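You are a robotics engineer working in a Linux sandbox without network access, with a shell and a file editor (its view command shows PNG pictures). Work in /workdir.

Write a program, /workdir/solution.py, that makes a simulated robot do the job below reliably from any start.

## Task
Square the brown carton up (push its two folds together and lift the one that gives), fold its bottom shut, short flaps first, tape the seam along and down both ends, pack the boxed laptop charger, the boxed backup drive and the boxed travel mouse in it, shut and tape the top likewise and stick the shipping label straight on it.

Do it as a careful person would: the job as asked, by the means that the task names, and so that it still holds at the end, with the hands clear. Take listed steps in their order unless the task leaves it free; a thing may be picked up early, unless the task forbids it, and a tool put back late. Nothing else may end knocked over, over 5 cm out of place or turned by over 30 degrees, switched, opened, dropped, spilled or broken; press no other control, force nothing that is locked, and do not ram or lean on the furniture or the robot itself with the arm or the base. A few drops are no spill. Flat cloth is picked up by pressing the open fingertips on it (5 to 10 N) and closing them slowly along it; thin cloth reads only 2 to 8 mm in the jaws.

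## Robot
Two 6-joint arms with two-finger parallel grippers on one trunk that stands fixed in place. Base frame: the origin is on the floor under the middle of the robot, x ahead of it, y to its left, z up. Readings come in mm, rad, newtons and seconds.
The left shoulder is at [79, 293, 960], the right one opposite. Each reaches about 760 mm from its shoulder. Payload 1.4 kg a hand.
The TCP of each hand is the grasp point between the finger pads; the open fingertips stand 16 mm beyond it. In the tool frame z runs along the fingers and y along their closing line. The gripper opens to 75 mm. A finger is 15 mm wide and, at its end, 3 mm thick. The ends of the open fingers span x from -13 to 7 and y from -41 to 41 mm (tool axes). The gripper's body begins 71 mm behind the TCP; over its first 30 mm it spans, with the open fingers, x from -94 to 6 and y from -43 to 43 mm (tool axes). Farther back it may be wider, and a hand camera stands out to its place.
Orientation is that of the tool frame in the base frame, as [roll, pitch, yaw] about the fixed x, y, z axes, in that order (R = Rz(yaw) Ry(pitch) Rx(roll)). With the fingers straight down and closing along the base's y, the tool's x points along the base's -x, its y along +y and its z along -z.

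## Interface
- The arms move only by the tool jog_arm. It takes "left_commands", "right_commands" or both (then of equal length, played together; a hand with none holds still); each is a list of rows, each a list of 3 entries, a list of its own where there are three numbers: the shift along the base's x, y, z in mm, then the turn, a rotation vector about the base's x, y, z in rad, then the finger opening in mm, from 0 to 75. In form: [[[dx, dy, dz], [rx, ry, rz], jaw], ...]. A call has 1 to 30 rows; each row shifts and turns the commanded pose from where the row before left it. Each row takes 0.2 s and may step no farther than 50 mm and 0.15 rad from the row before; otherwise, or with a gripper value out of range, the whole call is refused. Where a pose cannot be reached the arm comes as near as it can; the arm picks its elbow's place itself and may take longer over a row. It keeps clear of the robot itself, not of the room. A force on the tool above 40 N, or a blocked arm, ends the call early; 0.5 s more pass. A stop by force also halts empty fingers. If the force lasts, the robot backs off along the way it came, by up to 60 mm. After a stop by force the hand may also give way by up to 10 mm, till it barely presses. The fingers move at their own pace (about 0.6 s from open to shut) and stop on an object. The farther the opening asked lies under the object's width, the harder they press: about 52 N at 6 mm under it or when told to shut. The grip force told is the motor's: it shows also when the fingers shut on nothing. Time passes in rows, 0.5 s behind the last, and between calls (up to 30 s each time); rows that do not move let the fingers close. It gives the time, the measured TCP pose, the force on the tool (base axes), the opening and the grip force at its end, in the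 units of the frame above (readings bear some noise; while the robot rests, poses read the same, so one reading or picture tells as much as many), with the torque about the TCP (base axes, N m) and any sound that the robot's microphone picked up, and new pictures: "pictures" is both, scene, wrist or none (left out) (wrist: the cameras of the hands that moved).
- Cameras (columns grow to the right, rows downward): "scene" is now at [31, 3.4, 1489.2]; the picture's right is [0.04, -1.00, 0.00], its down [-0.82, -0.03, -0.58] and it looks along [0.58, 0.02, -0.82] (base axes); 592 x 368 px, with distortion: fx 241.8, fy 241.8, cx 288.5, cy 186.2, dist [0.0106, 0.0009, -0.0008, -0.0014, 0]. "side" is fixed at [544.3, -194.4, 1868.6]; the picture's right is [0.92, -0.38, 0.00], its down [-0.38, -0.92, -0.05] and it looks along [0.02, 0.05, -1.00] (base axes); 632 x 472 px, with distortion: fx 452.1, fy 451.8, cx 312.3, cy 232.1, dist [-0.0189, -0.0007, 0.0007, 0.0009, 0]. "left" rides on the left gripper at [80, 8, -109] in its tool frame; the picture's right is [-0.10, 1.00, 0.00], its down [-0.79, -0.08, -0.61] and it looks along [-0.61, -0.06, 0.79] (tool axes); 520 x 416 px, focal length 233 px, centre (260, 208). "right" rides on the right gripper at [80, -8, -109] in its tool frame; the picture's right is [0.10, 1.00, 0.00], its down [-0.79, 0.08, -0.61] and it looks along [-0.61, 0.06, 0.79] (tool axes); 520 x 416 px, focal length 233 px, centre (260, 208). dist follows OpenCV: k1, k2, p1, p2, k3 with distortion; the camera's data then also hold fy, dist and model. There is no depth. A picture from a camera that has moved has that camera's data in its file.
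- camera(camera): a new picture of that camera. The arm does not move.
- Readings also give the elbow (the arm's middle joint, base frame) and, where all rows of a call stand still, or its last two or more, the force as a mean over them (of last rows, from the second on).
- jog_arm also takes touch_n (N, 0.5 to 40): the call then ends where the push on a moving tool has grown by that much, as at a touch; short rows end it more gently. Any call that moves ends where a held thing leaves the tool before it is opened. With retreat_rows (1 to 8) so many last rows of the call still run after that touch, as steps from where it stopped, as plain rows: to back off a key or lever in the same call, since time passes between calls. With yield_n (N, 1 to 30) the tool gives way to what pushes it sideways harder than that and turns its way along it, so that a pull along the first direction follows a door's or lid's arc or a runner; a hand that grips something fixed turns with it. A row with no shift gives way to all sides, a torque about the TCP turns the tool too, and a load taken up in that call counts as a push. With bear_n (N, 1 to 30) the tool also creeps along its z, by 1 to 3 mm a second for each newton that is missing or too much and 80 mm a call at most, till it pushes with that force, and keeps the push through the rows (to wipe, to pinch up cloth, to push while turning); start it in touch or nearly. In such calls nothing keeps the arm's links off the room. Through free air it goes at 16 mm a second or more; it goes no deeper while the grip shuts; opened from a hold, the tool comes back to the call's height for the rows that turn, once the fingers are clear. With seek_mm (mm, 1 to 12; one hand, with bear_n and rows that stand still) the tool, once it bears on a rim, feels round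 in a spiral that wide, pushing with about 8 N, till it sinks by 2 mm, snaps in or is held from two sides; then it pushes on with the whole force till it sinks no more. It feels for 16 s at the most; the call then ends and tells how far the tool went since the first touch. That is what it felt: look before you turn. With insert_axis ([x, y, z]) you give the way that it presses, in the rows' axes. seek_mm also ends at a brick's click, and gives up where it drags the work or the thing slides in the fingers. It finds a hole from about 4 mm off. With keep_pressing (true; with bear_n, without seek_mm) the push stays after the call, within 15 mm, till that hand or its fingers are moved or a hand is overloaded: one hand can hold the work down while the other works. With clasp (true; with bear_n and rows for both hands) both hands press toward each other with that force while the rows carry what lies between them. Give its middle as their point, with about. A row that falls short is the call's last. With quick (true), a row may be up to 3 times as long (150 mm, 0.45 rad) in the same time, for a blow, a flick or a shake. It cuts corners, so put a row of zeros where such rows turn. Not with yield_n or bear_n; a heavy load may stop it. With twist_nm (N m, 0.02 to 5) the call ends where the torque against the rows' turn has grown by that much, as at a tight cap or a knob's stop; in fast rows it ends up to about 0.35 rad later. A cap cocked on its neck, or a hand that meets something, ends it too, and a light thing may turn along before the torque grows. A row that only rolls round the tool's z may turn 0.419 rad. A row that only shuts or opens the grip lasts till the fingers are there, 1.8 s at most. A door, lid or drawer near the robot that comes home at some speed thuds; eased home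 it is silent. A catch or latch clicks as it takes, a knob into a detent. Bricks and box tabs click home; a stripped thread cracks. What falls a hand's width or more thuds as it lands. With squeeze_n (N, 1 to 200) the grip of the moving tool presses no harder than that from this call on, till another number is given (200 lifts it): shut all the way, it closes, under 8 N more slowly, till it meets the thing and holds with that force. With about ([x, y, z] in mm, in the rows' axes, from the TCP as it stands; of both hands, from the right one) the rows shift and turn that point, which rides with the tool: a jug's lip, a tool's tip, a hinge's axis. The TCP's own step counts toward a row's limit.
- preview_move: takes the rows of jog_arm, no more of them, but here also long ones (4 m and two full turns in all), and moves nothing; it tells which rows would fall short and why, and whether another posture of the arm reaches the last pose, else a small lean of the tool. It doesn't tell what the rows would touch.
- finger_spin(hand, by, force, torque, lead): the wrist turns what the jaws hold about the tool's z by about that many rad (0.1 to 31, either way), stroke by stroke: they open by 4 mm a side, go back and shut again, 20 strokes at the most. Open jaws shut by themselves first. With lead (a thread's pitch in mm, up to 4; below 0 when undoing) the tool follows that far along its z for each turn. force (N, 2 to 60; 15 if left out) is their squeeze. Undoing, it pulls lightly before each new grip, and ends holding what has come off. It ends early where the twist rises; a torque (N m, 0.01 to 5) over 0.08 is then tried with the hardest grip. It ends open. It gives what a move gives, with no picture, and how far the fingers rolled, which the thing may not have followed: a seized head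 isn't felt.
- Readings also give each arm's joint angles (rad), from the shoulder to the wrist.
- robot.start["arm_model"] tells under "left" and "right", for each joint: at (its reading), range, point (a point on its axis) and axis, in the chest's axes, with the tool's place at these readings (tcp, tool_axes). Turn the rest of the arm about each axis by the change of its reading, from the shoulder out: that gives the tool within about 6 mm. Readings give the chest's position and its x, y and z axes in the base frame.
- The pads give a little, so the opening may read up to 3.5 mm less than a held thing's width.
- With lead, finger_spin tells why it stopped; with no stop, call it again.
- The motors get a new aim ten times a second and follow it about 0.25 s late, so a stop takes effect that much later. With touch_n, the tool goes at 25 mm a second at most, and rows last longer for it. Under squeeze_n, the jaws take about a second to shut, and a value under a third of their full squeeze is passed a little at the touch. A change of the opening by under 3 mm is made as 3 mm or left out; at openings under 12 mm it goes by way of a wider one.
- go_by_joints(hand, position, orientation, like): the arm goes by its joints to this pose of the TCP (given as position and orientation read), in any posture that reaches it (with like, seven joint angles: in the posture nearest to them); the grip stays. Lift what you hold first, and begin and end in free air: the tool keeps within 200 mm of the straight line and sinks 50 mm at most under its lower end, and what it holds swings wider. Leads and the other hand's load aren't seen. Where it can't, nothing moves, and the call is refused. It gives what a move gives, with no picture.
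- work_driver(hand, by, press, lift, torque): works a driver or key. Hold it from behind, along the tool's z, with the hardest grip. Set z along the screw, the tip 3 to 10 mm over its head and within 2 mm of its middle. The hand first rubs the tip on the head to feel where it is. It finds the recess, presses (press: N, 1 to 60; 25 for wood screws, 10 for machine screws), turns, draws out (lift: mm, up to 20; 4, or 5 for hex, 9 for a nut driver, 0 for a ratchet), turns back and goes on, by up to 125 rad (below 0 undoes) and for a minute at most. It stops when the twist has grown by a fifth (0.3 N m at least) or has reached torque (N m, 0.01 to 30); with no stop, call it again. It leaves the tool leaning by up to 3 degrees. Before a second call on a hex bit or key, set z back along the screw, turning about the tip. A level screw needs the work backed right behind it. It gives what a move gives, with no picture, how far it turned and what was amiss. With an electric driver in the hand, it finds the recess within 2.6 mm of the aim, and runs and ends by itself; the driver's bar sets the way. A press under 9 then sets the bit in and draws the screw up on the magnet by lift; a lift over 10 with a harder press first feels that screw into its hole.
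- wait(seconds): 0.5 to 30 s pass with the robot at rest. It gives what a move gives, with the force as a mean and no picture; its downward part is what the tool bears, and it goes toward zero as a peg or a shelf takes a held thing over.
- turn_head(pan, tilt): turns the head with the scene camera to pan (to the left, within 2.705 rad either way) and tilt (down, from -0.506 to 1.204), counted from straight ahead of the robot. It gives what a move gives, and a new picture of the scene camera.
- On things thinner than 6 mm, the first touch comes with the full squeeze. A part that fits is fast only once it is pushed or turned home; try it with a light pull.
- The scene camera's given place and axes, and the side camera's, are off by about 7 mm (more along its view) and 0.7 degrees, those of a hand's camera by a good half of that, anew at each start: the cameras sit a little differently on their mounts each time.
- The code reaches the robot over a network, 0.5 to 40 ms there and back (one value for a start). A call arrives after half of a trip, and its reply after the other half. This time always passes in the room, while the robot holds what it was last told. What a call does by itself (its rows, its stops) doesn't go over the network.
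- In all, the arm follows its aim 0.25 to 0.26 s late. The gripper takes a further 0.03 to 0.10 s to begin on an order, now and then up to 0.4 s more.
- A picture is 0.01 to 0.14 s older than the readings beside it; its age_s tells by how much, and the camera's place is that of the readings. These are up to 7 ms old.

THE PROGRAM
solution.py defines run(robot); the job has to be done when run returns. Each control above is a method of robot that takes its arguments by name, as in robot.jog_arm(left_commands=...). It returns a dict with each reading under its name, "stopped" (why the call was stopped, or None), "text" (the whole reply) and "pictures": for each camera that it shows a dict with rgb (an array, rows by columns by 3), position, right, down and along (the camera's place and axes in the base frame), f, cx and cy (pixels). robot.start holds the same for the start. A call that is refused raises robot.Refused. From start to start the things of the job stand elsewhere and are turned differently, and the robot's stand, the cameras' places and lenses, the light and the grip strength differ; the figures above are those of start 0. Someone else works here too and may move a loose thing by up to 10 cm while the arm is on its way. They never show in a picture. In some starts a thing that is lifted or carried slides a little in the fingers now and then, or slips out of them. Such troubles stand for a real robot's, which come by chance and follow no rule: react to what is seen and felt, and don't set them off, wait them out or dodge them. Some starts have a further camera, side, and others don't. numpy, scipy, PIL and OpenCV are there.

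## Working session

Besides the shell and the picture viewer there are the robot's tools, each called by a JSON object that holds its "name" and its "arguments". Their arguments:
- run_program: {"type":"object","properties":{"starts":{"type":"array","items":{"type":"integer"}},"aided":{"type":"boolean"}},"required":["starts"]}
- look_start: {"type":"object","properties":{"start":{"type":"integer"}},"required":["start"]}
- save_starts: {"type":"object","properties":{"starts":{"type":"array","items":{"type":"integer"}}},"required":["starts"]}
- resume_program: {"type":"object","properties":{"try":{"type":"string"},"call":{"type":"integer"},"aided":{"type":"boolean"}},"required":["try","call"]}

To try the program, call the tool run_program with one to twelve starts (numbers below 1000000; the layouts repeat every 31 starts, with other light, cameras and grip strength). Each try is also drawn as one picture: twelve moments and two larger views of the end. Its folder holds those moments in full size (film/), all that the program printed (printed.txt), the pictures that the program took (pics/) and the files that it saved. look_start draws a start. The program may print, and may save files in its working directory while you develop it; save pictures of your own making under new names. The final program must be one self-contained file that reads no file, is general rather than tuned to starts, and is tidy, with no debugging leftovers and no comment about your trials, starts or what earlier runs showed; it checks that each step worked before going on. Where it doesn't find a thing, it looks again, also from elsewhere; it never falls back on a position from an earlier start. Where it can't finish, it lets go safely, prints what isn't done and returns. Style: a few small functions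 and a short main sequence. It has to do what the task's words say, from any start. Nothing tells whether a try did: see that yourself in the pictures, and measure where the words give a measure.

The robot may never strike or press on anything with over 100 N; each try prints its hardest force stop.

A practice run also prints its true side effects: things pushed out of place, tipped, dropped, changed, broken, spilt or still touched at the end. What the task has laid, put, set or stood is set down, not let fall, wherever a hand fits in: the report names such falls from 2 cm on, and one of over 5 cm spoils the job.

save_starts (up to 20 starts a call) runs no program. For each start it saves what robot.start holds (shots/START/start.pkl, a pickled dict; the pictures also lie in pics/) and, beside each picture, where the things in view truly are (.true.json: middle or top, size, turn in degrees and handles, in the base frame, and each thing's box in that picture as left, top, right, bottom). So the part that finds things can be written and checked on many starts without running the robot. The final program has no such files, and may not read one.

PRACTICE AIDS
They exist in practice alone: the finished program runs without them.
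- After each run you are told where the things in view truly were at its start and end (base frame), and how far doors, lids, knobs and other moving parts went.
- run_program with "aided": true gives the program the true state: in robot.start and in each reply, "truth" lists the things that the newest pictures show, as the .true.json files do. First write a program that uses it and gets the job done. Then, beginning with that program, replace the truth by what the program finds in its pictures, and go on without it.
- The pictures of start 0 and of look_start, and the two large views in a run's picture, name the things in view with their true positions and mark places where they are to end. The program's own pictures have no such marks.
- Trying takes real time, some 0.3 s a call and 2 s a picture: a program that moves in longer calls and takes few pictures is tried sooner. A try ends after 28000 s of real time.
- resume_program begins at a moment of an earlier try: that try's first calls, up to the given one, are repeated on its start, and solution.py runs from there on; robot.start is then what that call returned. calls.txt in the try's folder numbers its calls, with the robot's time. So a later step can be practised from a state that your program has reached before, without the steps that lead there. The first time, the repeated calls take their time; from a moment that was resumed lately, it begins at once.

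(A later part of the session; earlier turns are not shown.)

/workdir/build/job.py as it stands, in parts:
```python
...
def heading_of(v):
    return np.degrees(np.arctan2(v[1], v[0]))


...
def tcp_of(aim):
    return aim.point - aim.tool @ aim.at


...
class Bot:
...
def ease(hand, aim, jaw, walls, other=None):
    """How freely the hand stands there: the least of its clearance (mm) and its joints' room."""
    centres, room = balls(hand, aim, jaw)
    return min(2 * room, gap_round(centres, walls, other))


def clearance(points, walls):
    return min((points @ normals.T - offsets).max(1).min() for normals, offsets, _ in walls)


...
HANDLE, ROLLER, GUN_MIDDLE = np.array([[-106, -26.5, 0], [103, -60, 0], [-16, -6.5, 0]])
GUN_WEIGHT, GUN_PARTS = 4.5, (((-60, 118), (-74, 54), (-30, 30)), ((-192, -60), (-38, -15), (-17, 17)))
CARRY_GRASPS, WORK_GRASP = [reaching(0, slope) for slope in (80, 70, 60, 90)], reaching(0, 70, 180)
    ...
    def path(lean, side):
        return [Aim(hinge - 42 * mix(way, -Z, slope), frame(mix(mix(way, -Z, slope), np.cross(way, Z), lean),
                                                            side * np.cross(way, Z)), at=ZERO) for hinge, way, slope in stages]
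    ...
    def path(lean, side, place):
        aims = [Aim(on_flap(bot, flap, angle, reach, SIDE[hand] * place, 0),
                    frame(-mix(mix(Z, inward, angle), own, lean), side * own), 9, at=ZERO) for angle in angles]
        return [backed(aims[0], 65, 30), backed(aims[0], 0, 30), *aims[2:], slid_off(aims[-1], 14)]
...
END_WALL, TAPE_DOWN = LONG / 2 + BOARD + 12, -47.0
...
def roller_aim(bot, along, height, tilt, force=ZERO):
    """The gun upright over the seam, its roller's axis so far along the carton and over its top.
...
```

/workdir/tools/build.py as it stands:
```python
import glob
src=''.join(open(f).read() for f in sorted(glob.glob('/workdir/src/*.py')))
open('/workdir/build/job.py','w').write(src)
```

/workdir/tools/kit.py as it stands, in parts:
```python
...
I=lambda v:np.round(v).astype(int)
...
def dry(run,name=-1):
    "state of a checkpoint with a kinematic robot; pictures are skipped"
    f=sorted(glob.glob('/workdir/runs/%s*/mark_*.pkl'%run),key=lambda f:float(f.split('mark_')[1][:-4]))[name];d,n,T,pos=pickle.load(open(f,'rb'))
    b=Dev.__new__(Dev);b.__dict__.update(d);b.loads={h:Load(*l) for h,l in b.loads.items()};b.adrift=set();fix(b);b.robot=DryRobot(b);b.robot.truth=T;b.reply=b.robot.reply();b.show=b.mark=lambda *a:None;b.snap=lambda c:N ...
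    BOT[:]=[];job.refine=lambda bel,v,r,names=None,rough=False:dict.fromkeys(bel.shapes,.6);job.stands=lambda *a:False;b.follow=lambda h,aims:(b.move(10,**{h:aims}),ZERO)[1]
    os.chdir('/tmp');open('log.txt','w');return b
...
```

```bash
cd /workdir && sed -n 225,285p runs/136_start51/log.txt | cut -c1-260; echo ......; sed -n 300,345p runs/136_start53/log.txt | cut -c1-260
```

```text
withdraw:1514 475 l [ 381 -128  942] e [ 0  2 -5] [1 1 0] F [ 0  0 -1] g30 
withdraw:1515 476 l [360 -99 957] e [ 0 -2  3] [-1  0  0] F [ 1  0 -1] g30 
   > creased [ 407 -216  861] yaw -48.0 tilt 90  bbf=30.2 fbf=40.6 lbf=86.6 lw=89.4 rbf=85.4 
   # ease left 12 (-47, 50, 0)
go:921 479 l [ 383 -104 1158] e [ 2 -5  2] [-1  0  0] F [ 1  0 -1] g30 
go:922 482 l [ 431 -137 1020] e [-1 -3  3] [-1  0  0] F [-2  1 -1] g75 
   # fit glance carton 0.64 [ 462.2 -171.8  131.6   -1.6   81.9   78.2   40.4   29.7] ERR along -0.6 across -4.4 yaw -0.3
arrive:689 486 l [ 431 -131  978] e [-2  0 -5] [1 1 0] F [ 2 -2  1] g75 
arrive:692 487 l [ 435 -134  988] e [ 0 -3  1] [0 0 0] F [-1  1 -1] g75 
press_lon:1699 488 l [ 435 -134  969] e [ 0 -4  4] [0 0 0] F [ 0 -1  5] g75 
follow:699 489 l [ 433 -138  952] e [ 4 -3  5] [0 0 0] F [0 0 3] g75 
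follow:699 490 l [ 429 -138  940] e [ 2 -5  0] [-1 -1 -1] F [ 0 -3  4] g65 
follow:699 491 l [ 419 -130  922] e [-8  0 -7] [ 1  2 -1] F [ 0 -1  3] g53 
   ? stopped in row 3 (left hand): the held thing left the tool; the commanded pose is now the measured one
   # harmless stopped in row 3 (left hand): the held thing left the tool; the commanded pose is now the measured one
follow:699 494 l [ 420 -127  904] e [-13   6 -14] [ 2  3 -1] F [-1  0  4] g46 
follow:699 494 r [ 439 -300 1333] e [ 0  0 -5] [0 1 0] F [0 0 2] g75 
follow:699 494 l [ 420 -127  904] e [-13   6 -14] [ 2  3 -1] F [-1  0  4] g46 
follow:699 496 l [ 421 -123  899] e [-17  15 -10] [3 3 0] F [-4  4 19] g44 
   # pressed [ -7.6  11.4 -10. ]
   > done 4 [ 442 -177  861] yaw -51.0 tilt 90  bbf=35.7 fbf=35.3 lbf=103.0 lw=89.9 rbf=85.3 
MARK 4 fold the long bottom flaps call 293 t 496.6
go:922 503 r [ 345 -689  853] e [-2 -1 -1] [-1  0  1] F [ 1 -1  0] g60 
   # confirm gun 0.71 [ 421.5 -608.9   32.7] [ 420. -610.   30.]
   # fit confirm gun 0.69 [ 421.1 -609.1   31.6] 
take_gun:1143 506 r [ 342 -686  813] e [-3  1  4] [0 1 1] F [0 0 1] g60 
take_gun:1144 508 r [ 343 -685  768] e [-2  2 -1] [0 0 1] F [-1  1  1] g60 
take_gun:1145 510 r [ 344 -686  767] e [-1  1 -2] [0 0 0] F [-1  2  1] g22 
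take_gun:1150 511 r [ 344 -684  811] e [-1  3 -3] [0 0 0] F [ 0  0 -4] g22 
bring_gun:1820 513 r [ 344 -684  886] e [-1  4 -3] [0 0 0] F [ 1  1 -5] g22 
bring_gun:1822 519 r [ 571 -501 1140] e [ 0  0 -5] [ 1  1 -1] F [ 0  1 -5] g22 
bring_gun:1823 521 r [ 576 -297  937] e [ 1  1 -2] [0 0 0] F [-2  1 -5] g22 
run_tape:1838 524 r [ 545 -267  856] e [-2  0 -5] [0 1 0] F [ 4 -2 -3] g22 
bear_down:1809 525 l [ 418 -124  891] e [-20  14 -18] [ 4  5 -1] F [ 0  1 29] g45 
   # -126.5 -47.0 miss [ 0 -1 -6] [0 0 0] [0 0 0] [-4  1 -4]
   # -126.5 -47.0 miss [ 0  0 -4] [0 1 3] [0 0 0] [-1  0 -6]
   # -120.5 -47.0 miss [6 1 4] [0 1 6] [0 0 0] [-2  0 -6]
   # -120.5 -47.0 miss [3 2 4] [0 0 4] [4 0 0] [-9  0 -4]
   # -120.5 -38.5 miss [ 2  1 -1] [ 0 -1  1] [6 0 0] [-6  1 -5]
   # -120.5 -30.0 miss [ 2  0 -3] [ 0 -2  2] [8 0 0] [-6  0 -6]
   # -120.5 -21.5 miss [1 0 0] [ 0 -2  3] [9 0 0] [-7  0 -6]
   # -120.5 -13.0 miss [1 1 4] [ 0 -2  3] [10  0  0] [-5 -1 -6]
   # -120.5 -13.0 miss [-1  0  0] [ 0 -3  1] [10  0  0] [-6  0 -4]
   # heard []
   ? stopped in row 7 (left hand): the held thing left the tool; the commanded pose is now the measured one
   # harmless stopped in row 7 (left hand): the held thing left the tool; the commanded pose is now the measured one
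withdraw:1514 538 l [ 433 -133  915] e [-5  5 -9] [1 1 0] F [ 0  1 -2] g44 
withdraw:1514 538 r [ 512 -233  910] e [-21  22  13] [4 3 1] F [-2  1 -5] g22 
withdraw:1514 538 l [ 433 -133  915] e [-5  5 -9] [1 1 0] F [ 0  1 -2] g44 
withdraw:1515 540 l [ 416 -113  978] e [ 2 -1 -3] [0 0 0] F [ 1 -3  1] g44 
go:922 544 l [ 441  303 1334] e [ 1  3 -4] [0 1 0] F [1 0 2] g44 
put_gun_b:1829 548 r [ 571 -281  988] e [9 3 9] [ 0 -1  0] F [-2  0 -6] g22 
put_gun_b:1830 550 r [ 570 -503 1152] e [-1 -3  7] [-1  0  0] F [-1  0 -4] g22 
put_gun_b:1831 557 r [ 351 -680  898] e [2 4 9] [-1 -2  1] F [ 0  0 -4] g22 
lay_gun:1155 559 r [ 351 -680  823] e [2 4 9] [-1 -1  0] F [ 0  1 -5] g22 
lay_gun:1156 561 r [ 349 -680  780] e [ 0  4 10] [-1 -1  0] F [ 1  0 -3] g22 
lay_gun:1158 562 r [ 345 -681  772] e [-4  3  3] [-1  0  0] F [-2  1  0] g22 
lay_gun:1159 564 r [ 345 -681  773] e [-4  2  4] [-1  0  0] F [0 0 0] g60 
lay_gun:1161 565 r [ 347 -680  851] e [-2  4 -3] [-1  0  0] F [ 1  0 -1] g60 
FAILED Trouble('the tape does not stick') [('steps', 139), ('tape_seam', 1864), ('run_tape', 1841), ('lay', 1779)]
   >  [384 -98 861] yaw -61.0 tilt 90   
......
   # fit glance carton 0.51 [ 466.1 -176.4  132.4   -1.3   81.9   78.9   41.1   29.8] ERR along 0.8 across -2.3 yaw -0.2
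arrive:689 633 l [ 433 -136  985] e [-4 -1  3] [0 0 0] F [-1  0  1] g74 
arrive:692 634 l [ 437 -135  981] e [-3  0  0] [0 0 0] F [-2  2  0] g74 
press_lon:1699 635 l [ 438 -136  964] e [-2 -2  5] [0 0 0] F [0 1 3] g74 
follow:699 636 l [ 435 -143  955] e [ 3 -4  8] [-1 -1  0] F [0 0 3] g74 
follow:699 637 l [ 433 -143  946] e [ 3 -6  7] [-1 -1  0] F [1 1 6] g65 
follow:699 638 l [ 431 -138  934] e [ 1 -3  4] [ 0 -1  0] F [ 0 -1  8] g53 
follow:699 640 l [ 429 -136  920] e [-2 -1  1] [1 0 0] F [-1  1 10] g46 
follow:699 641 l [ 435 -141  915] e [ 2 -3  6] [ 0 -1  0] F [ 0  0 13] g43 
   # pressed [ 2.7 -1.4  5.7]
   > done 4 [ 415 -226  861] yaw -48.0 tilt 90  bbf=90.2 fbf=90.3 lbf=90.0 lw=89.9 rbf=90.0 
MARK 4 fold the long bottom flaps call 373 t 642.2
go:921 649 r [ 359 -705  916] e [ 1  1 -2] [-1  1  1] F [0 0 0] g74 
go:922 650 r [ 349 -682  851] e [ 2  4 -3] [0 1 0] F [ 1 -2  1] g60 
   # confirm gun 0.67 [ 421.7 -606.7   32.4] [ 425. -605.   30.]
   # fit confirm gun 0.76 [ 421.5 -606.6   32.3] 
take_gun:1143 654 r [ 346 -683  807] e [ 0  2 -2] [0 1 0] F [0 0 0] g60 
take_gun:1144 656 r [ 347 -685  769] e [1 1 0] [0 1 0] F [0 0 1] g60 
take_gun:1145 658 r [ 347 -686  767] e [ 1  0 -2] [0 1 0] F [-1  3  0] g22 
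take_gun:1150 659 r [ 347 -683  809] e [ 1  2 -5] [0 0 0] F [ 1 -2 -5] g22 
bring_gun:1820 660 r [ 348 -682  885] e [ 2  3 -4] [0 1 0] F [-1  1 -5] g22 
bring_gun:1822 667 r [ 574 -508 1139] e [-2 -2 -7] [ 1  1 -1] F [ 1 -1 -5] g22 
bring_gun:1823 669 r [ 581 -305  933] e [ 0 -2 -6] [-1  0  0] F [ 2 -1 -3] g22 
run_tape:1838 671 r [ 568 -289  850] e [ 15 -17 -12] [-3 -2 -1] F [ 4 -3 -4] g22 
bear_down:1809 673 l [ 432 -137  906] e [-1  0 -3] [0 0 0] F [ 0  0 28] g43 
   # -126.5 -47.0 miss [-22   0 -12] [0 0 0] [0 0 0] [-5  1 -4]
   # -126.5 -47.0 miss [ 0  1 -1] [13  0  7] [0 0 0] [-4  2 -4]
   # -120.5 -47.0 miss [-1  2  7] [0 0 8] [0 0 0] [-2  1 -4]
   # -120.5 -47.0 miss [ 3 -1  1] [ 0 -1  4] [-1  0  0] [-2 -1 -6]
   # -120.5 -38.5 miss [0 1 4] [ 0 -1  4] [1 0 0] [-3 -2 -6]
   # -120.5 -30.0 miss [1 0 2] [ 0 -1  2] [2 0 0] [-3 -1 -6]
   # -120.5 -21.5 miss [0 1 1] [ 0 -1  0] [2 0 0] [-3 -1 -6]
   # -120.5 -13.0 miss [0 1 0] [ 0 -2  0] [2 0 0] [-2 -2 -5]
   # -120.5 -13.0 miss [-2  1 -2] [ 0 -2 -1] [2 0 0] [-6  1 -3]
   # heard []
withdraw:1514 685 l [ 439 -143  932] e [ 5 -6  8] [-1 -1  0] F [ 1 -1  4] g43 
withdraw:1515 687 l [ 403 -113  973] e [-1 -6 -2] [0 0 0] F [ 2 -1 -1] g43 
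go:922 691 l [ 441  300 1340] e [1 0 3] [0 0 1] F [0 0 0] g43 
put_gun_b:1829 695 r [ 568 -285  979] e [1 3 0] [ 0 -1 -1] F [-3  2 -6] g22 
put_gun_b:1830 697 r [ 574 -507 1143] e [-3 -1 -2] [-1  1 -1] F [-2  3 -6] g22 
put_gun_b:1831 704 r [ 354 -681  891] e [5 2 2] [ 0 -2  0] F [ 0  0 -3] g22 
lay_gun:1155 705 r [ 351 -680  817] e [2 3 3] [ 0 -1  0] F [ 0  0 -4] g22 
lay_gun:1156 707 r [ 353 -682  774] e [4 2 4] [ 0 -1  0] F [ 0  1 -3] g22 
lay_gun:1158 708 r [ 350 -685  766] e [ 1 -1 -3] [0 0 0] F [-1  2  0] g22 
lay_gun:1159 710 r [ 349 -686  767] e [ 0 -2 -2] [0 0 0] F [0 0 0] g60 
lay_gun:1161 712 r [ 348 -680  845] e [-1  4 -9] [0 1 0] F [ 0  0 -2] g60 
```

View /workdir/runs/136_start51/film.png

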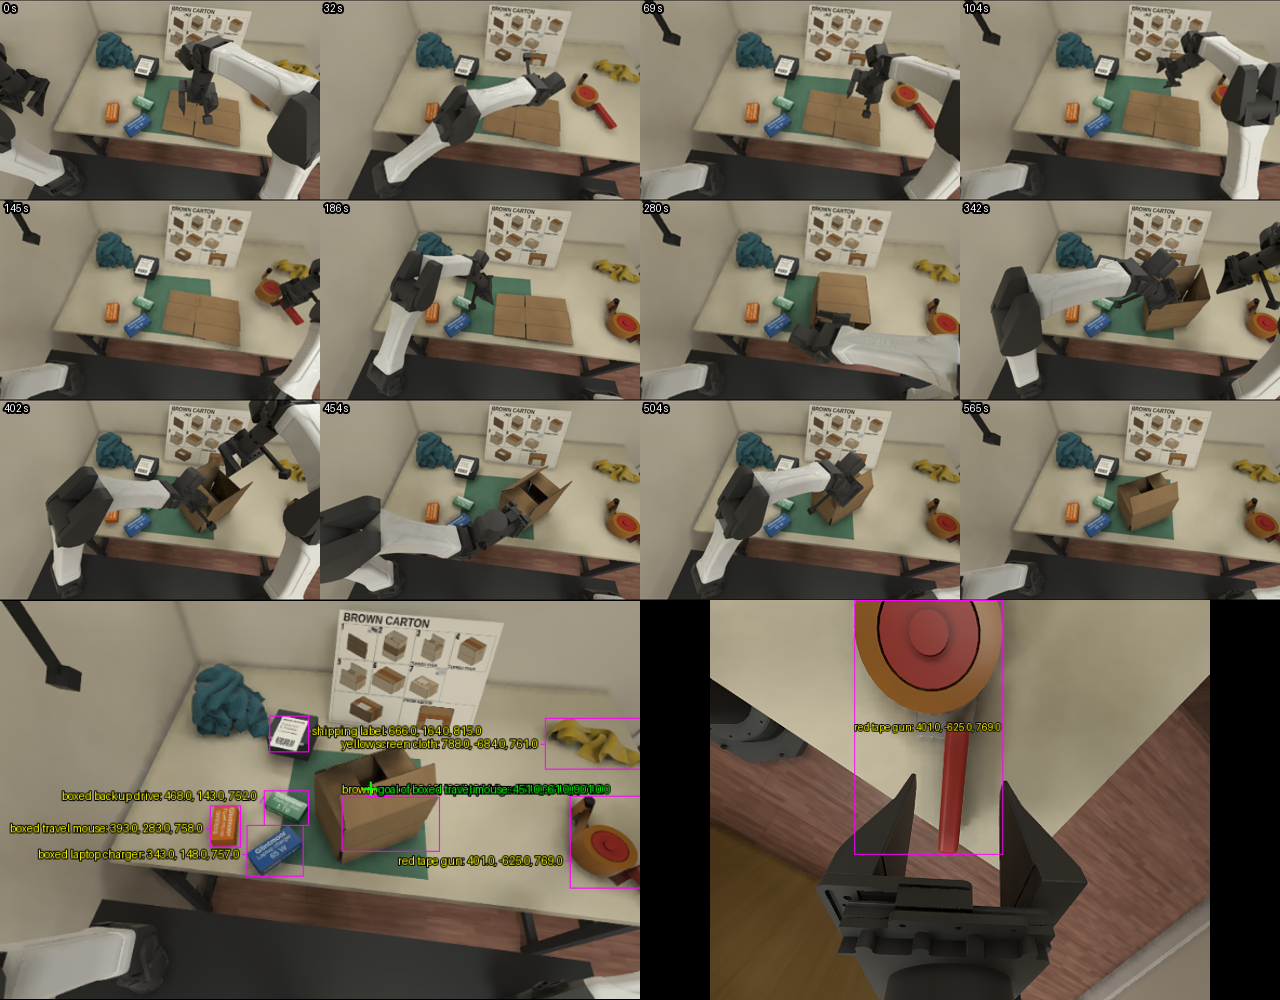

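View /workdir/runs/136_start53/film.png

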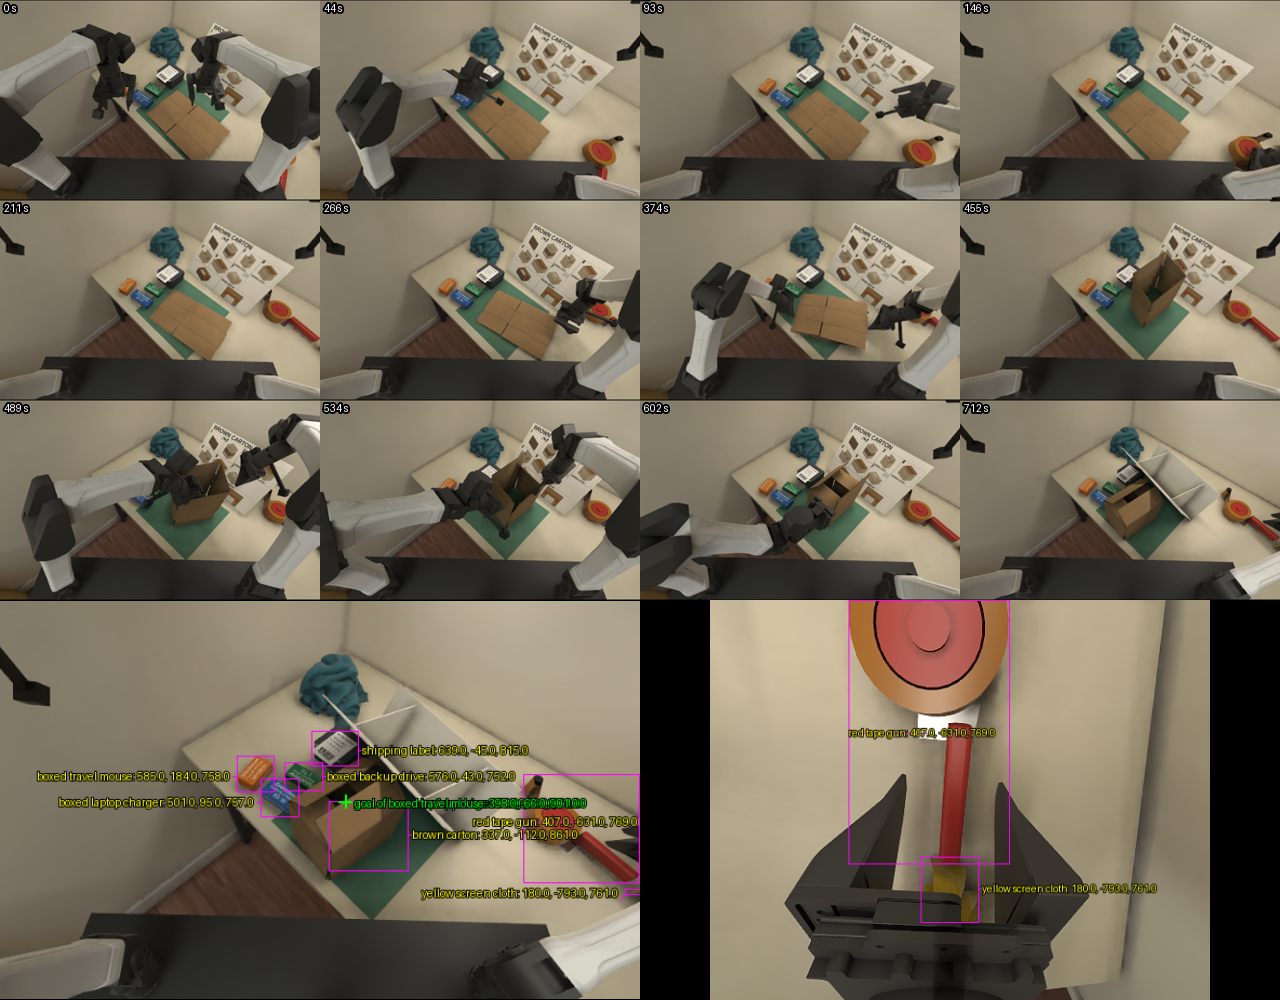

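```bash
cd /workdir && cat src/64_flaps.py
```

```text
# ---------------------------------------------------------------- folding flaps

LEFT_END, RIGHT_END, NEAR, FAR = range(4)
CREASING = (14, 27, 40, 58, 76, 60, 46)
LEANS = {'left': (70, 80, 60, 50, 40, 30, 20, 10, 0), 'right': (-25, -15, -35, -5)}


def rim(bot):
    return bot.belief.shapes['carton'].args[0]


def hinge(bot, flap):
    return hinges(rim(bot), bot.belief['carton'])[flap]


def on_flap(bot, flap, angle, reach, along, off):
    """A point off the middle plane of an upper flap that is folded in by an angle."""
    middle, half, inward = hinge(bot, flap)
    return middle + along * unit(half) + reach * mix(Z, inward, angle) + off * mix(-inward, Z, angle)


def scene_with(bot, angles, touched=(), held=None):
    """The obstacles as they are once some flaps stand at other angles, without a flap that is held."""
    pose = bot.belief['carton']
    pose[4 + np.array(list(angles), int)] = list(angles.values())
    return obstacles(bot, ['carton']) + [(*faces(solid), k // 2 in touched)
                                         for k, solid in enumerate(box_shape(rim(bot), pose)) if (k - 1) / 2 != held]


def believe_flaps(bot, angles):
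    for flap, angle in angles.items():
        bot.belief.mean[bot.belief.slots['carton'][4 + flap]] = angle


def wall_pose(bot, flap):
    middle, half, _ = hinge(bot, flap)
    return [*middle[:2], heading_of(half)]


def carried(aim, start, goal):
    """An aim that rides with a thing from one pose on the bench to another."""
    spin = turn(Z, goal[2] - start[2])
    return aim._replace(point=on_bench(goal) + spin @ (aim.point - on_bench(start)), tool=spin @ aim.tool)


def believe_near_wall(bot, wall, skew):
    middle = on_bench(wall) + (SHORT + BOARD) / 2 * level(wall[2] - 90 + skew)
    bot.belief.mean[bot.belief.slots['carton'][:4]] = *middle[:2], wall[2], skew


def pinch_flap(bot, hand, flap, angles=(), reach=58, shared=2, others={}):
    """Pinch a long flap at the hand's own end and bear down; gives aims that swing it through some angles.

    The other hand stays where it is for the first few of the steps. It is then away, and other
    flaps may be at other angles.
    """
    _, half, inward = hinge(bot, flap)
    own, now = SIDE[hand] * unit(half), bot.belief['carton'][4 + flap]
    angles = [now, now, *angles]

    def path(lean, side, place):
        aims = [Aim(on_flap(bot, flap, angle, reach, SIDE[hand] * place, 0),
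                    frame(-mix(mix(Z, inward, angle), own, lean), side * own), 9, at=ZERO) for angle in angles]
        return [backed(aims[0], 65, 30), backed(aims[0], 0, 30), *aims[2:], slid_off(aims[-1], 14)]
    first, then = (scene_with(bot, changes, [flap, LEFT_END, RIGHT_END], flap) for changes in ({}, others))
    aims = choose(bot, hand, (path(lean, side, place) for place in (85, 75, 65, 55) for lean in LEANS[hand]
                              for side in (1, -1)), [first] * shared + [then] * len(angles),
                  [bot.where(other_hand(hand))] * shared + [None] * len(angles), 14)
    aims = approach(bot, hand, flap, aims)
    bot.move(12, **{hand: aims[:2]})
    if not 0.7 < bot.grip(hand, 0) < 8:
        raise Trouble('the flap is not in the fingers')
    bot.move(**{hand: bot.shifted(hand, force=-3 * Z)})
    return [aim._replace(jaw=None, force=-3 * Z) for aim in aims[2:-1]]


def slid_off(aim, jaw=None):
    """The fingertips drawn back along the fingers; a hand that lies low raises its wrist meanwhile."""
    fingers = aim.tool[:, 2]
    return Aim(tcp_of(aim) + aim.tool @ TIP - 55 * fingers,
               turn(unit(np.cross(Z, fingers)), 20 * (fingers[2] > -0.4)) @ aim.tool, jaw)


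def withdraw(bot, hand, jaw=None):
    """Ease off, open the jaws if told or else lift them, and draw the hand back."""
    lift = (0 if jaw else 15) * Z
    bot.move(8, hold=3 if jaw else 1, **{hand: bot.shifted(hand, lift, force=ZERO, jaw=jaw)})
    bot.move(15, **{hand: slid_off(bot.shifted(hand, lift))})


def flap_path(bot, hand, flap, angles, ways, tools, jaw=0, others={}, beside=(), rising=0, push=3):
    """Aims that swing a flap through some angles with a fingertip, by the clearest of the tools and ways.

    A way is the reach from the hinge and the place along it, for all angles or for each. With open
    jaws the flap stands between the fingers, and the outer finger pushes it. The last aim also has
    to suit the angles of other flaps, and later aims of the other hand, if these are given. The fingers
    get steeper by rising as the flap goes down.
    """
    inward, now = hinge(bot, flap)[2], bot.belief['carton'][4 + flap]
    steps = [(now, 0, 30, 45 if jaw else 10), (now, 0, 25, 0), (now, 0, 4, 0)]
    steps += [(angle, k, 2, 0) for k, angle in enumerate(angles)]

    def path(tool, way):
        tip = TIP - jaw / 2 * Y * np.sign(inward @ tool[:, 1])
        reach, place, _ = np.broadcast_arrays(*way, angles)
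        upright = unit(np.cross(Z, tool[:, 2]))
        return [Aim(on_flap(bot, flap, angle, reach[k], place[k], off) + lift * Z,
                    turn(upright, rising * np.clip(angle / 70, 0, 1)) @ tool, jaw,
                    push * (off == 2) * mix(inward, -Z, angle), tip) for angle, k, off, lift in steps]
    scenes = [scene_with(bot, {flap: step[0]}, [flap]) for step in steps[:-1]]
    scenes.append(scene_with(bot, {flap: angles[-1], **others}, range(max(flap, RIGHT_END) + 1 + (flap == NEAR))))
    paths = (aims + aims[-1:] * len(beside) for tool in tools for way in ways for aims in [path(tool, way)])
    return choose(bot, hand, paths, scenes + scenes[-1:] * len(beside),
                  [bot.where(other_hand(hand))] * len(steps) + list(beside), 20)[:len(steps)]


def approach(bot, hand, flap, aims):
    """Go to the first of some aims at a flap and look at the carton; gives the aims as they should then be."""
    go(bot, hand, aims[0])
    before = wall_pose(bot, flap)
    check_carton(bot)
    return [carried(aim, before, wall_pose(bot, flap)) for aim in aims]


def check_carton(bot):
    glance(bot, CAMERAS, 'carton', [7, 7, 3, 2, 5, 5, 3, 3], (26, 18, 12, 7, 4))


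def press_flap(bot, hand, flap, angles, *plan, **options):
    """Swing a short flap down, which squares the carton; if the tip is held up on the way, draw back and begin anew."""
    for _ in range(3):
        skew = bot.belief['carton'][3]
        believe_near_wall(bot, wall_pose(bot, NEAR), 0)
        aims = flap_path(bot, hand, flap, angles, *plan, **options)
        believe_near_wall(bot, wall_pose(bot, NEAR), skew)
        aims = approach(bot, hand, NEAR, aims)
        bot.move(10, **{hand: aims[:3]})
        miss = bot.follow(hand, aims[3:])
        bot.show(hand)
        if np.hypot(*miss[:2]) < 14 and -9 < miss[2] < 18:
            believe_near_wall(bot, wall_pose(bot, NEAR), 0)
            return believe_flaps(bot, {flap: angles[-1]})
        bot.note('RETRY press', flap, miss)
        withdraw(bot, hand)
    raise Trouble('a flap does not go down')


def straddling(closing, slopes, twists=(0,)):
    """Tool frames whose jaws close along a level direction."""
    ahead = np.cross(closing, Z)
    return [frame(fingers, side * np.cross(turn(Z, twist) @ closing, fingers)) for twist in twists for slope in slopes
            for fingers in [turn(Z, twist) @ mix(ahead, -Z, slope)] for side in (1, -1)]


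def draw_to(bot, place, aims):
    """Draw the carton to a place by the near flap, which the left hand holds; gives its aims as they are there."""
    wall = [*(on_bench(place) + (SHORT + BOARD) / 2 * level(place[2] + 90))[:2], place[2]]
    aims = [carried(aim, wall_pose(bot, NEAR), wall) for aim in aims]
    bot.move(6, 0.04, left=[bot.shifted('left', force=ZERO), aims[0]._replace(force=ZERO)])
    believe_near_wall(bot, wall, bot.belief['carton'][3])
    return aims


def stands(bot, flap):
    """Whether the head sees card where a flap would be if it stood upright."""
    view = bot.snap('scene')
    points = np.array([[on_flap(bot, flap, 0, reach, along, 0) for along in range(-40, 41, 10)] for reach in (45, 55, 65)])
    bot.note('stands', view.sample(view.masks['card'], points).mean())
    return view.sample(view.masks['card'], points).mean() > 0.5


def crease_right_flap(bot):
    """Turn the right end toward the right hand by the near flap, and crease it; tells whether it stays half folded.

    The near flap is held clear of the short ones. A packed carton is heavy enough to have it bent out for good.
    """
    go(bot, 'right', REST)
    place = work_place(bot)
    turned = place + [-18, 20, -28]
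    aims = draw_to(bot, turned, pinch_flap(bot, 'left', NEAR, (0, -12, -20, -8) if rim(bot) == UPRIGHT else (0, -4), 65, 3))
    bot.show('drawn')
    bot.move(8, left=aims[1:])
    bot.show('bent')
    believe_flaps(bot, {NEAR: -4})
    glance(bot, ['scene', 'left'], 'carton', [7, 7, 3, 8, 5, 5, 3, 3], (26, 18, 12, 7, 4))
    press_flap(bot, 'right', RIGHT_END, (22, 45, 70, 90), [((66, 61, 55, 50), (-54, -47, -40, -35))],
               [reaching(turned[2] - off, slope, roll) for slope in (60, 50) for off in range(10, 71, 10)
                for roll in range(0, 91, 15)], rising=12)
    bot.move(15, right=bot.shifted('right', 70 * Z - 50 * level(turned[2]), force=ZERO))
    believe_flaps(bot, {RIGHT_END: 42})
    go(bot, 'right', REST)
    draw_to(bot, place, aims)
    withdraw(bot, 'left', 30)
    go(bot, 'left', REST)
    believe_flaps(bot, {NEAR: -2})
    bot.show('free')
    if not stands(bot, RIGHT_END):
        return True
    believe_flaps(bot, {RIGHT_END: 0})
    watch_carton(bot, [15, 15, 8, 10, 5, 5, 5, 5])
    return False


def shut_short_flaps(bot):
    """Fold the short flaps, each while the other hand holds the near flap; the right hand ends on both."""
    if not any(crease_right_flap(bot) for _ in range(3)):
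        raise Trouble('a short flap does not crease')
    heading = bot.belief['carton'][2]
    bot.move(right=pinch_flap(bot, 'right', NEAR, (-7,))[0]._replace(force=-8 * Z))
    believe_flaps(bot, {NEAR: -6})
    press_flap(bot, 'left', LEFT_END, (22, 45, 70, 90), [((65, 61, 55, 45), (-52, -47, -40, -35))],
               [reaching(heading - off, slope, roll) for slope in (40, 45, 50) for off in (190, 200, 180, 210)
                for roll in (-90, 90, -60, 60)], push=4)
    withdraw(bot, 'right', 30)
    believe_flaps(bot, {NEAR: -2, RIGHT_END: 40})
    press_flap(bot, 'right', RIGHT_END, (52, 65, 78, 92), [((64, 66, 68, 68), s) for s in (-25, -30, -20, -15, -10)],
               straddling(level(heading), (70, 75, 65, 80, 85)), 75, {FAR: 40})
    withdraw(bot, 'left')
    bot.show('covered')


def set_crease(bot, flap, aims):
    """Hold a pinched long flap right in till its crease has set, and let it go half folded."""
    bot.move(hold=35, left=aims[0])
    bot.show('held')
    bot.move(6, left=aims[1:])
    believe_flaps(bot, {flap: 38})
    withdraw(bot, 'left', 30)
    bot.show('creased')


def crease_far_flap(bot):
    """Fold the far flap over the short ones and draw the carton to its place by it; half folded, it keeps them down.

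    While the flap is right in, the carton stands a little farther out, to keep the wrist off the robot's body.
    """
    aims, place = pinch_flap(bot, 'left', FAR, CREASING, shared=5), work_place(bot)
    bot.move(10, left=aims[:3])
    withdraw(bot, 'right')
    go(bot, 'right', REST)
    aims = [carried(aim, bot.belief['carton'], place + out * X) for aim, out in zip(aims[3:], (12, 18, 12, 0))]
    bot.move(6, left=aims[:2])
    set_crease(bot, FAR, aims[1:])
    bot.belief.mean[bot.belief.slots['carton'][:3]] = place
    believe_flaps(bot, {LEFT_END: 85, RIGHT_END: 85})


def crease_near_flap(bot):
    aims = pinch_flap(bot, 'left', NEAR, CREASING)
    bot.move(10, left=aims[:5])
    set_crease(bot, NEAR, aims[4:])


def press_long_flaps(bot):
    """Press both half-folded long flaps down at once, with a fingertip on each."""
    angles = (45, 56, 68, 80, 90)

    def path(tool):
        edges = [on_flap(bot, flap, bot.belief['carton'][4 + flap], FLAP, 50, 0) for flap in (NEAR, FAR)]
        aims = [Aim(np.mean(edges, 0) + up * Z, tool, 75) for up in (50, 14, -8)]
        for angle in angles:
            near, far = (on_flap(bot, flap, angle, 55, 50, 2) for flap in (NEAR, FAR))
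            aims.append(Aim((near + far) / 2, tool, min(75, np.linalg.norm(near - far)), (45 - angle) / 3.5 * Z))
        return aims
    tools = straddling(level(bot.belief['carton'][2] - 90), (50, 40, 60, 30), (0, 10, 20, -10))
    scenes = [scene_with(bot, {NEAR: angle, FAR: angle}, range(4)) for angle in (40, 40, 40, *angles)]
    hover = choose(bot, 'left', map(path, tools), scenes, enough=12)[0]
    go(bot, 'left', hover)
    check_carton(bot)
    aims = path(hover.tool)
    lead = bot.arrive('left', aims[1])
    bot.move(10, hold=0, left=aims[2]._replace(point=aims[2].point + lead))
    miss = bot.follow('left', aims[3:])
    bot.note('pressed', miss)
    if np.linalg.norm(miss) > 18:
        raise Trouble('the long flaps do not go down')
    believe_flaps(bot, dict.fromkeys(range(4), 90))


def shut_long_flaps(bot):
    """Crease each long flap, then press both down; the left hand ends on them."""
    crease_far_flap(bot)
    crease_near_flap(bot)
    press_long_flaps(bot)
```

```bash
cd /workdir && cat src/30_things.py; grep -n "def work_place" -A8 src/*.py; cat tools/kit.py | head -150
```

```text
# ---------------------------------------------------------------- the things' shapes

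ITEMS = {'charger': ('blue', 120, 55, 34), 'drive': ('green', 100, 52, 24), 'mouse': ('orange', 95, 56, 36)}
LONG, SHORT, FLAP, BOARD = 210.0, 150.0, 76.0, 3.5
WALL = 91.0
UPSIDE_DOWN, UPRIGHT = WALL + FLAP, WALL + BOARD


def placed(pose):
    """Origin on the bench and the two level axes of a pose [x, y, turn, ...]."""
    return on_bench(pose), level(pose[2]), level(pose[2] + 90)


def mat_shape(pose):
    origin, u, v = placed(pose)
    return [slab('mat', origin, 179.7 * u, 179.7 * v, 0.1 * Z)]


def leaflet_space(belief, back):
    """Where the leaflet leans on its stand, just behind the mat and the flat carton."""
    mat, side = on_bench(belief['mat']), np.cross(Z, back)
    foot = 32 + max(((solid.corners - mat) @ back).max() for name in ('mat', 'carton') for solid in belief.solids(name))
    return slab('white', mat + (foot + 58) * back - 20 * side, 58 * back, 230 * side, 275 * Z + 90 * back)


def item_shape(name, pose):
    colour, length, width, height = ITEMS[name]
    origin, u, v = placed(pose)
    return [slab(colour, origin, (length - 0.7) / 2 * u, (width - 0.7) / 2 * v, (height - 0.5) * Z)]


def creases(pose):
    """The four creases of the lying carton [x, y, turn, opening]: the low fold first, the high third."""
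    origin, u, _ = placed(pose)
    low, up = origin - LONG / 2 * u + BOARD * Z, SHORT * mix(u, Z, pose[3])
    return [low, low + LONG * u, low + LONG * u + up, low + up]


def tube_shape(pose):
    """The carton lying on a long wall; its bottom flaps point toward -v."""
    v, corners, solids = placed(pose)[2], creases(pose), []
    for k, (a, b) in enumerate(zip(corners, corners[1:] + corners[:1])):
        along, half = unit(b - a), WALL / 2 - 4 * (k % 2)
        skin = BOARD * np.cross(v, along)
        solids.append(slab('card', (a + b) / 2, (b - a) / 2, half * v, skin))
        solids.append(slab('card', (a + b) / 2, (b - a) / 2 - 3 * along, (half + FLAP) * v, skin))
    return solids


def flat_shape(pose):
    return tube_shape([*pose[:3], 2])


def hinges(rim, pose):
    """Middle, half length and inward direction of the upper hinges of the standing carton.

    The pose is [x, y, turn, skew, then the four flaps' angles]; turn is the heading of its
    left end, and the hinges come in the order left, right, near, far.
    """
    middle, along, across = on_bench(pose, rim), level(pose[2]), level(pose[2] - 90 + pose[3])
    ends = [(middle + side * (LONG + BOARD) / 2 * along - 4 * Z, SHORT / 2 * across, side * np.cross(across, Z))
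            for side in (1, -1)]
    return ends + [(middle - side * (SHORT + BOARD) / 2 * across, LONG / 2 * along, side * np.cross(along, Z))
                   for side in (1, -1)]


def box_shape(rim, pose):
    solids = []
    for (middle, half, inward), angle in zip(hinges(rim, pose), pose[4:]):
        drop, flap = (middle[2] - BENCH) / 2 * Z, FLAP / 2 * mix(Z, inward, angle)
        skin = BOARD * mix(-inward, Z, angle)
        solids.append(slab('card', middle - drop + BOARD / 2 * inward, half, drop, -BOARD * inward))
        solids.append(slab('card', middle + flap - skin / 2, half - 3 * unit(half), flap, skin))
    return solids


def gun_shape(pose):
    """The tape gun on its side, about the roll's middle; u runs from the handle to the roller."""
    origin, u, v = placed(pose)
    ring = np.array([mix(u, v, angle) for angle in range(0, 360, 20)])
    return [prism('orange', origin + 4 * Z + 54 * ring, 50 * Z), prism('red', origin + 53 * Z + 38.3 * ring, 2 * Z),
            slab('red', origin - 127 * u - 26.5 * v + 14 * Z, 64 * u, 10.5 * v, 30 * Z)]


def feeder_shape(pose):
    """The label feeder and the label on it, about the label's middle; u runs across the label."""
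    origin, u, v = placed(pose)
    return [slab('dark', origin + 26 * v, 60 * u, 59 * v, 74 * Z),
            slab('white', origin + 75 * Z, 38.5 * u, 57.5 * v, 0.1 * Z)]
src/62_square.py:145:def work_place(bot):
src/62_square.py-146-    return inboard(bot, np.array([462, -170, 132]), 120)
src/62_square.py-147-
src/62_square.py-148-
src/62_square.py-149-def stand_tube(bot):
src/62_square.py-150-    """Stand the squared carton on its top flaps; it sways as it is set down."""
src/62_square.py-151-    pose, place = bot.belief['carton'], work_place(bot)
src/62_square.py-152-    ahead, sway = placed(pose)[2], -30 * level(place[2])
src/62_square.py-153-    hinge = np.mean(creases(pose)[2:], 0) + BOARD / 2 * Z - WALL / 2 * ahead
"dev harness: logging, truth, checkpoints"
import sys,os,glob,pickle,time,traceback
sys.path[:0]=['/workdir/build']
import job
from job import *
np.set_printoptions(precision=1,suppress=True,linewidth=200)
def log(*a):
    with open('log.txt','a') as f: print(*a,file=f)
I=lambda v:np.round(v).astype(int)
class Proxy:
    def __init__(s,robot): s.r=robot;s.start=robot.start;s.Refused=robot.Refused;s.said=set();s.calls=0;s.truth={};s.seen=set();s.note(robot.start)
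    def note(s,r):
        if r.get('truth'): s.seen={t['name'] for t in r['truth']}
        for t in r.get('truth') or []: s.truth[t['name']]=t
    def __getattr__(s,n):
        def f(**k):
            r=getattr(s.r,n)(**k);s.calls+=1;s.note(r)
            for l in r.get('text','').split('\n'):
                if any(w in l.lower() for w in('sound','heard','microphone')) and l.strip()!='heard: rip': log('   ~',l[:150])
                elif n=='jog_arm' and not re.match(r'(time|left_|right_|chest|head pan|heard|$)',l) and l[:40] not in s.said: s.said.add(l[:40]);log('   ?',l[:500])
            return r
        return f
class Dev(Bot):
    heard=[];rested=None;gauge=0
    def play(s,stages,hold,**k):
        steps=stages[0]
        try: Bot.play(s,stages,hold,**k)
        except Trouble as e: log('  TROUBLE',str(e)[:100],[l[:400] for l in s.reply['text'].split('\n') if 'reach' in l],[I(s.where(h).point) for h in steps]);raise
        fr=[f for f in traceback.extract_stack() if f.name not in('play','move','travel','grip')][-1]
        for h in steps if fr.name not in('to','roll_over') else ():
            a=s.aims[h];w=s.where(h,a.at);q,m=inverse(h,tcp_of(a),a.tool)
            log('%s:%d'%(fr.name[:9],fr.lineno),'%.0f'%s.reply['time'],h[0],I(w.point),'e',I(w.point-a.point),I(np.degrees(rotvec(w.tool@a.tool.T))),'F',I(s.force(h)),'g%.0f'%s.gap(h),'!!%d'%m if m<3 else '')
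    def miss(s):
        T=s.robot.truth;w=[T.get('brown carton '+n) for n in('left wall','right wall')]
        if None in w or not w[0]['name'] in s.robot.seen or not w[1]['name'] in s.robot.seen: return ''
        a,c=[np.array(x['centre']) for x in w];p=s.belief['carton'];e=p[:2]+s.gauge-(a+c)[:2]/2
        return 'ERR along %.1f across %.1f yaw %.1f'%(e@level(p[2])[:2],e@level(p[2]-90)[:2],wrap(p[2]-heading_of(a-c),180))
    def errs(s): return errs(s.belief,{k:v for k,v in s.robot.truth.items()})
    def snap(s,c):
        v=Bot.snap(s,c);return v
    def mark(s,name):
        s.reply=s.robot.wait(seconds=0.5);d={k:v for k,v in s.__dict__.items() if k not in('robot','reply','rested')}
        pickle.dump((d,s.robot.calls,s.robot.truth,[s.reply[h+'_position'] for h in HANDS]),open('mark_%.1f.pkl'%s.reply['time'],'wb'));log('MARK',name,'call',s.robot.calls,'t',s.reply['time'])
    def show(s,tag='',cam='side'):
        r=s.robot.camera(camera=cam if cam in s.robot.start['pictures'] or s.has_side else 'scene');T=s.robot.truth;t=T.get('brown carton')
        if t: log('   >',tag,I(t['centre']),'yaw',t['yaw'],'tilt',t.get('tilt'),'old'*('brown carton' not in s.robot.seen),' '.join('%s=%s'%(''.join(w[0] for w in n.split()[2:]),t['now']) for n,t in sorted(T.items()) if 'now' in t and n in s.robot.seen and 'back wall' not in n and 'right wall' not in n and abs(t['now'])>1.5),[n for n in s.robot.seen if 'tape' in n and n!='red tape gun'] or '')
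def fix(b): b.__dict__.setdefault('fixtures',[(*faces(leaflet_space(b.belief,b.edge[0])),False)])
def begin(robot):
    p=Proxy(robot);st=robot.start
    if st['time']>0:
        found=[]
        for f in sorted(glob.glob('/workdir/runs/*/mark_*.pkl'))[::-1]:
            dt=abs(float(f.split('mark_')[1][:-4])-st['time'])
            if dt<.35:
                d,n,T,pos=pickle.load(open(f,'rb'));found.append((dt+max(np.abs(np.array(x)-st[h+'_position']).max() for h,x in zip(HANDS,pos)),len(found),f,d,n,T))
        if found and min(found)[0]<3:
            e,_,f,d,n,T=min(found)
            if e>.4:log('state mismatch',e,f)
            b=Dev.__new__(Dev);b.__dict__.update(d);b.loads={h:Load(*l) for h,l in b.loads.items()};b.__dict__.setdefault('homes',{});b.__dict__.setdefault('adrift',set());b.robot=p;b.reply=st;fix(b);p.calls=n;p.truth={**T,**p.truth};return b
        raise SystemExit('NO STATE %s %s %s'%(st['time'],st['left_position'],st['right_position']))
    b=Dev(p);b.has_side='side' in st['pictures'];return b
def describe(tool):
    heading, slope = heading_of(tool[:, 2]), np.degrees(np.arcsin(-tool[2, 2]))
    return round(heading), round(slope), round(heading_of((reaching(heading, slope).T @ tool)[:, 0]))
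job.describe=describe;BOT=[];_refine=job.refine
def logged_refine(belief,views,reaches,names=None,rough=False):
    r=_refine(belief,views,reaches,names,rough)
    if BOT and not rough:
        f=sys._getframe(1);n=f.f_locals.get('name','carton');who=f.f_code.co_name;who=f.f_back.f_code.co_name if who=='refit' else who
        if who=='survey': log('   # fits',{k:round(float(v),2) for k,v in r.items()})
        else: log('   # fit',who,n,'%.2f'%r[n],belief[n],BOT[0].miss() if n=='carton' and len(belief[n])==8 else '')
    return r
job.refine=logged_refine
def note(s,*a): log('   #',*a)
Dev.note=note
def truths(T):
    o={}
    for n,k in(('charger','boxed laptop charger'),('drive','boxed backup drive'),('mouse','boxed travel mouse'),('feeder','shipping label'),('carton','brown carton')):
        if k in T:o[n]=np.r_[T[k]['centre'][:2],T[k]['yaw']]
    if 'red tape gun' in T:t=T['red tape gun'];o['gun']=np.r_[(t['centre']+38.5*level(t['yaw'])+9.5*level(t['yaw']+90))[:2],t['yaw']]
    return o
def errs(belief,T):
    s=''
    for n,t in truths(T).items():
        if n in belief.slots:
            e=belief[n][:3]-t;e[2]=wrap(e[2],360 if n in('gun','feeder') else 180);s+=' %s %s'%(n[:2],e)
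    return s
def pin(b):
    "shift the belief's gauge onto the truth (dev only)"
    T=truths(b.robot.truth);d=np.mean([T[n][:2]-b.belief[n][:2] for n in ITEMS],0);B=b.belief
    b.gauge=d;log('pinned',d)

def guard(f):
    def run(robot):
        b=begin(robot);BOT[:]=[b]
        try: f(b)
        except Exception as e:
            fr=traceback.extract_tb(e.__traceback__);log('FAILED',repr(e)[:150],[(x.name,x.lineno) for x in fr[2:8]]);b.show()
    return run
class DryRobot:
    "kinematic stand-in: goes exactly where it is told"
    Refused=RuntimeError
    def __init__(s,b): s.b=b;s.truth={};s.seen=set();s.calls=0;s.t=0;s.start=dict(pictures={})
    def reply(s,**k):
        r=dict(time=s.t,stopped=None,text='')
        for h in HANDS:
            p,R=s.b.sent[h];r.update({h+'_position':p,h+'_orientation':Rotation.from_matrix(R).as_euler('xyz'),h+'_joint angles':np.insert(inverse(h,p,R)[0],2,0),h+'_finger_gap':max(s.b.jaws[h],s.gap),h+'_contact_force':ZERO})
        return r
    gap=2.5
    def jog_arm(s,**k): s.t+=.5+.2*len(k.get('left_commands',k.get('right_commands')));return s.reply()
    wait=reply
def dry(run,name=-1):
    "state of a checkpoint with a kinematic robot; pictures are skipped"
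    f=sorted(glob.glob('/workdir/runs/%s*/mark_*.pkl'%run),key=lambda f:float(f.split('mark_')[1][:-4]))[name];d,n,T,pos=pickle.load(open(f,'rb'))
    b=Dev.__new__(Dev);b.__dict__.update(d);b.loads={h:Load(*l) for h,l in b.loads.items()};b.adrift=set();fix(b);b.robot=DryRobot(b);b.robot.truth=T;b.reply=b.robot.reply();b.show=b.mark=lambda *a:None;b.snap=lambda c:None;b.miss=lambda:''
    BOT[:]=[];job.refine=lambda bel,v,r,names=None,rough=False:dict.fromkeys(bel.shapes,.6);job.stands=lambda *a:False;b.follow=lambda h,aims:(b.move(10,**{h:aims}),ZERO)[1]
    os.chdir('/tmp');open('log.txt','w');return b
def why(hand,aim,jaw,walls,other=None):
    c,room=job.balls(hand,aim,jaw);R=job.RADII;o=[(2*room,'room%s'%I(np.degrees(inverse(hand,tcp_of(aim),aim.tool)[0])))]
    nm=lambda i:str(I(job.HAND_BALLS[i,:3])) if i<len(job.HAND_BALLS) else 'arm%d'%(i-len(job.HAND_BALLS))
    for k,(n,off,t) in enumerate(walls+job.FURNITURE):
        g=(c@n.T-off).max(1)-R;g=(g+2)/job.FROM_TIP if t else g;o.append((g.min(),'%s~w%d%s'%(nm(g.argmin()),k-len(walls),'t'*int(t))))
    if other is not None:
        G=cdist(c,other[0])-job.BERTHS-job.BERTHS[:,None];i,j=np.unravel_index(G.argmin(),G.shape);o.append((G.min(),nm(i)+'~other'+nm(j)))
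    return min(o)
def explain(limit=8):
    "make choose print what binds"
    old=job.choose
    def choose(bot,hand,plans,scenes,beside=(None,),enough=25,needed=0):
        p=old(bot,hand,plans,scenes,beside,enough,-99);mate=other_hand(hand);jaw=bot.jaws[hand];r=[]
        for k,(a,w,o) in enumerate(zip(p,cycle(scenes),cycle(beside))):
            jaw=jaw if a.jaw is None else a.jaw;e=why(hand,a,jaw,w,o and job.balls(mate,o,bot.jaws[mate] if o.jaw is None else o.jaw))
            if e[0]<limit:r.append('%d:%.0f %s'%(k,*e))
        print('  ',traceback.extract_stack()[-2].name,hand,describe(p[-1].tool),r);return p
    job.choose=choose

def steps(b,first=0,last=99):
    for k,(w,f) in list(enumerate(STEPS))[first:last+1]:
        f(b)
        if k==0 and b.robot.truth: pin(b)
        b.show('done %d'%k);b.mark('%d %s'%(k,w))
```

```bash
cd /workdir && python3 tools/build.py >/dev/null; cat > /tmp/a.py <<'EOF'
import sys; sys.path.insert(0,'/workdir/tools')
from kit import *
b=dry('136_start53',4)
print(b.belief['carton'],b.belief['mat'],heading_of(b.edge[0]),b.edge[1])
n,off,_=b.fixtures[0];print(n,off)
def pts(aim):
    axes = aim.tool @ WORK_GRASP.T
    bulk=np.vstack([list(product(*part)) for part in GUN_PARTS])
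    return tcp_of(aim)+(bulk-HANDLE)@axes.T
for a in [(-170,30,0),(-END_WALL-28,TAPE_DOWN,18),(-END_WALL-8,TAPE_DOWN,18),(-END_WALL,TAPE_DOWN,18),(-END_WALL,-13,18),(-END_WALL,8,10),(-97,18,10),(-50,13,5)]:
    aim=roller_aim(b,*a);P=pts(aim)
    print(a,round(clearance(P,b.fixtures)),round(ease('right',aim,22,b.fixtures)),I(aim.point),I(P[np.argmin((P@n.T-off).max(1))]))
EOF
python3 /tmp/a.py; grep -n "leaflet\|pushed\|tipped\|side effect" -i runs/136_start53/printed.txt | head; ls runs/136_start53/pics | tail -30
```

```text
[ 466.1 -176.4  132.4   -1.3   90.    90.    90.    90. ] [ 432.3 -129.8  -45.2] -45.0 185.7766952966369
[[ 0.7  0.7  0. ]
 [-0.7  0.7  0.3]
 [-0.7 -0.7  0. ]
 [ 0.7 -0.7 -0.3]
 [-0.  -0.  -1. ]
 [ 0.   0.   1. ]] [ 425.5 -349.8   34.5  460.1 -740.  1015. ]
(-170, 30, 0) -47 19 [ 581 -302  939] [ 635 -406  924]
(-148.5, -47.0, 18) -43 1 [ 566 -286  862] [ 614 -383  812]
(-128.5, -47.0, 18) -51 20 [ 553 -271  862] [ 645 -328  812]
(-120.5, -47.0, 18) -44 24 [ 547 -265  862] [ 639 -322  812]
(-120.5, -13, 18) -33 21 [ 547 -265  896] [ 639 -322  846]
(-120.5, 8, 10) -27 34 [ 547 -265  917] [ 643 -326  882]
(-97, 18, 10) -2 45 [ 531 -248  927] [ 628 -309  892]
(-50, 13, 5) 42 58 [ 500 -213  922] [ 598 -276  897]
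361_right.json
361_right.png
372_side.json
372_side.png
376_side.json
376_side.png
381_scene.json
381_scene.png
382_left.json
382_left.png
383_right.json
383_right.png
390_side.json
390_side.png
394_side.json
394_side.png
398_scene.json
398_scene.png
399_left.json
399_left.png
400_right.json
400_right.png
409_side.json
409_side.png
414_scene.json
414_scene.png
415_right.json
415_right.png
447_side.json
447_side.png
```

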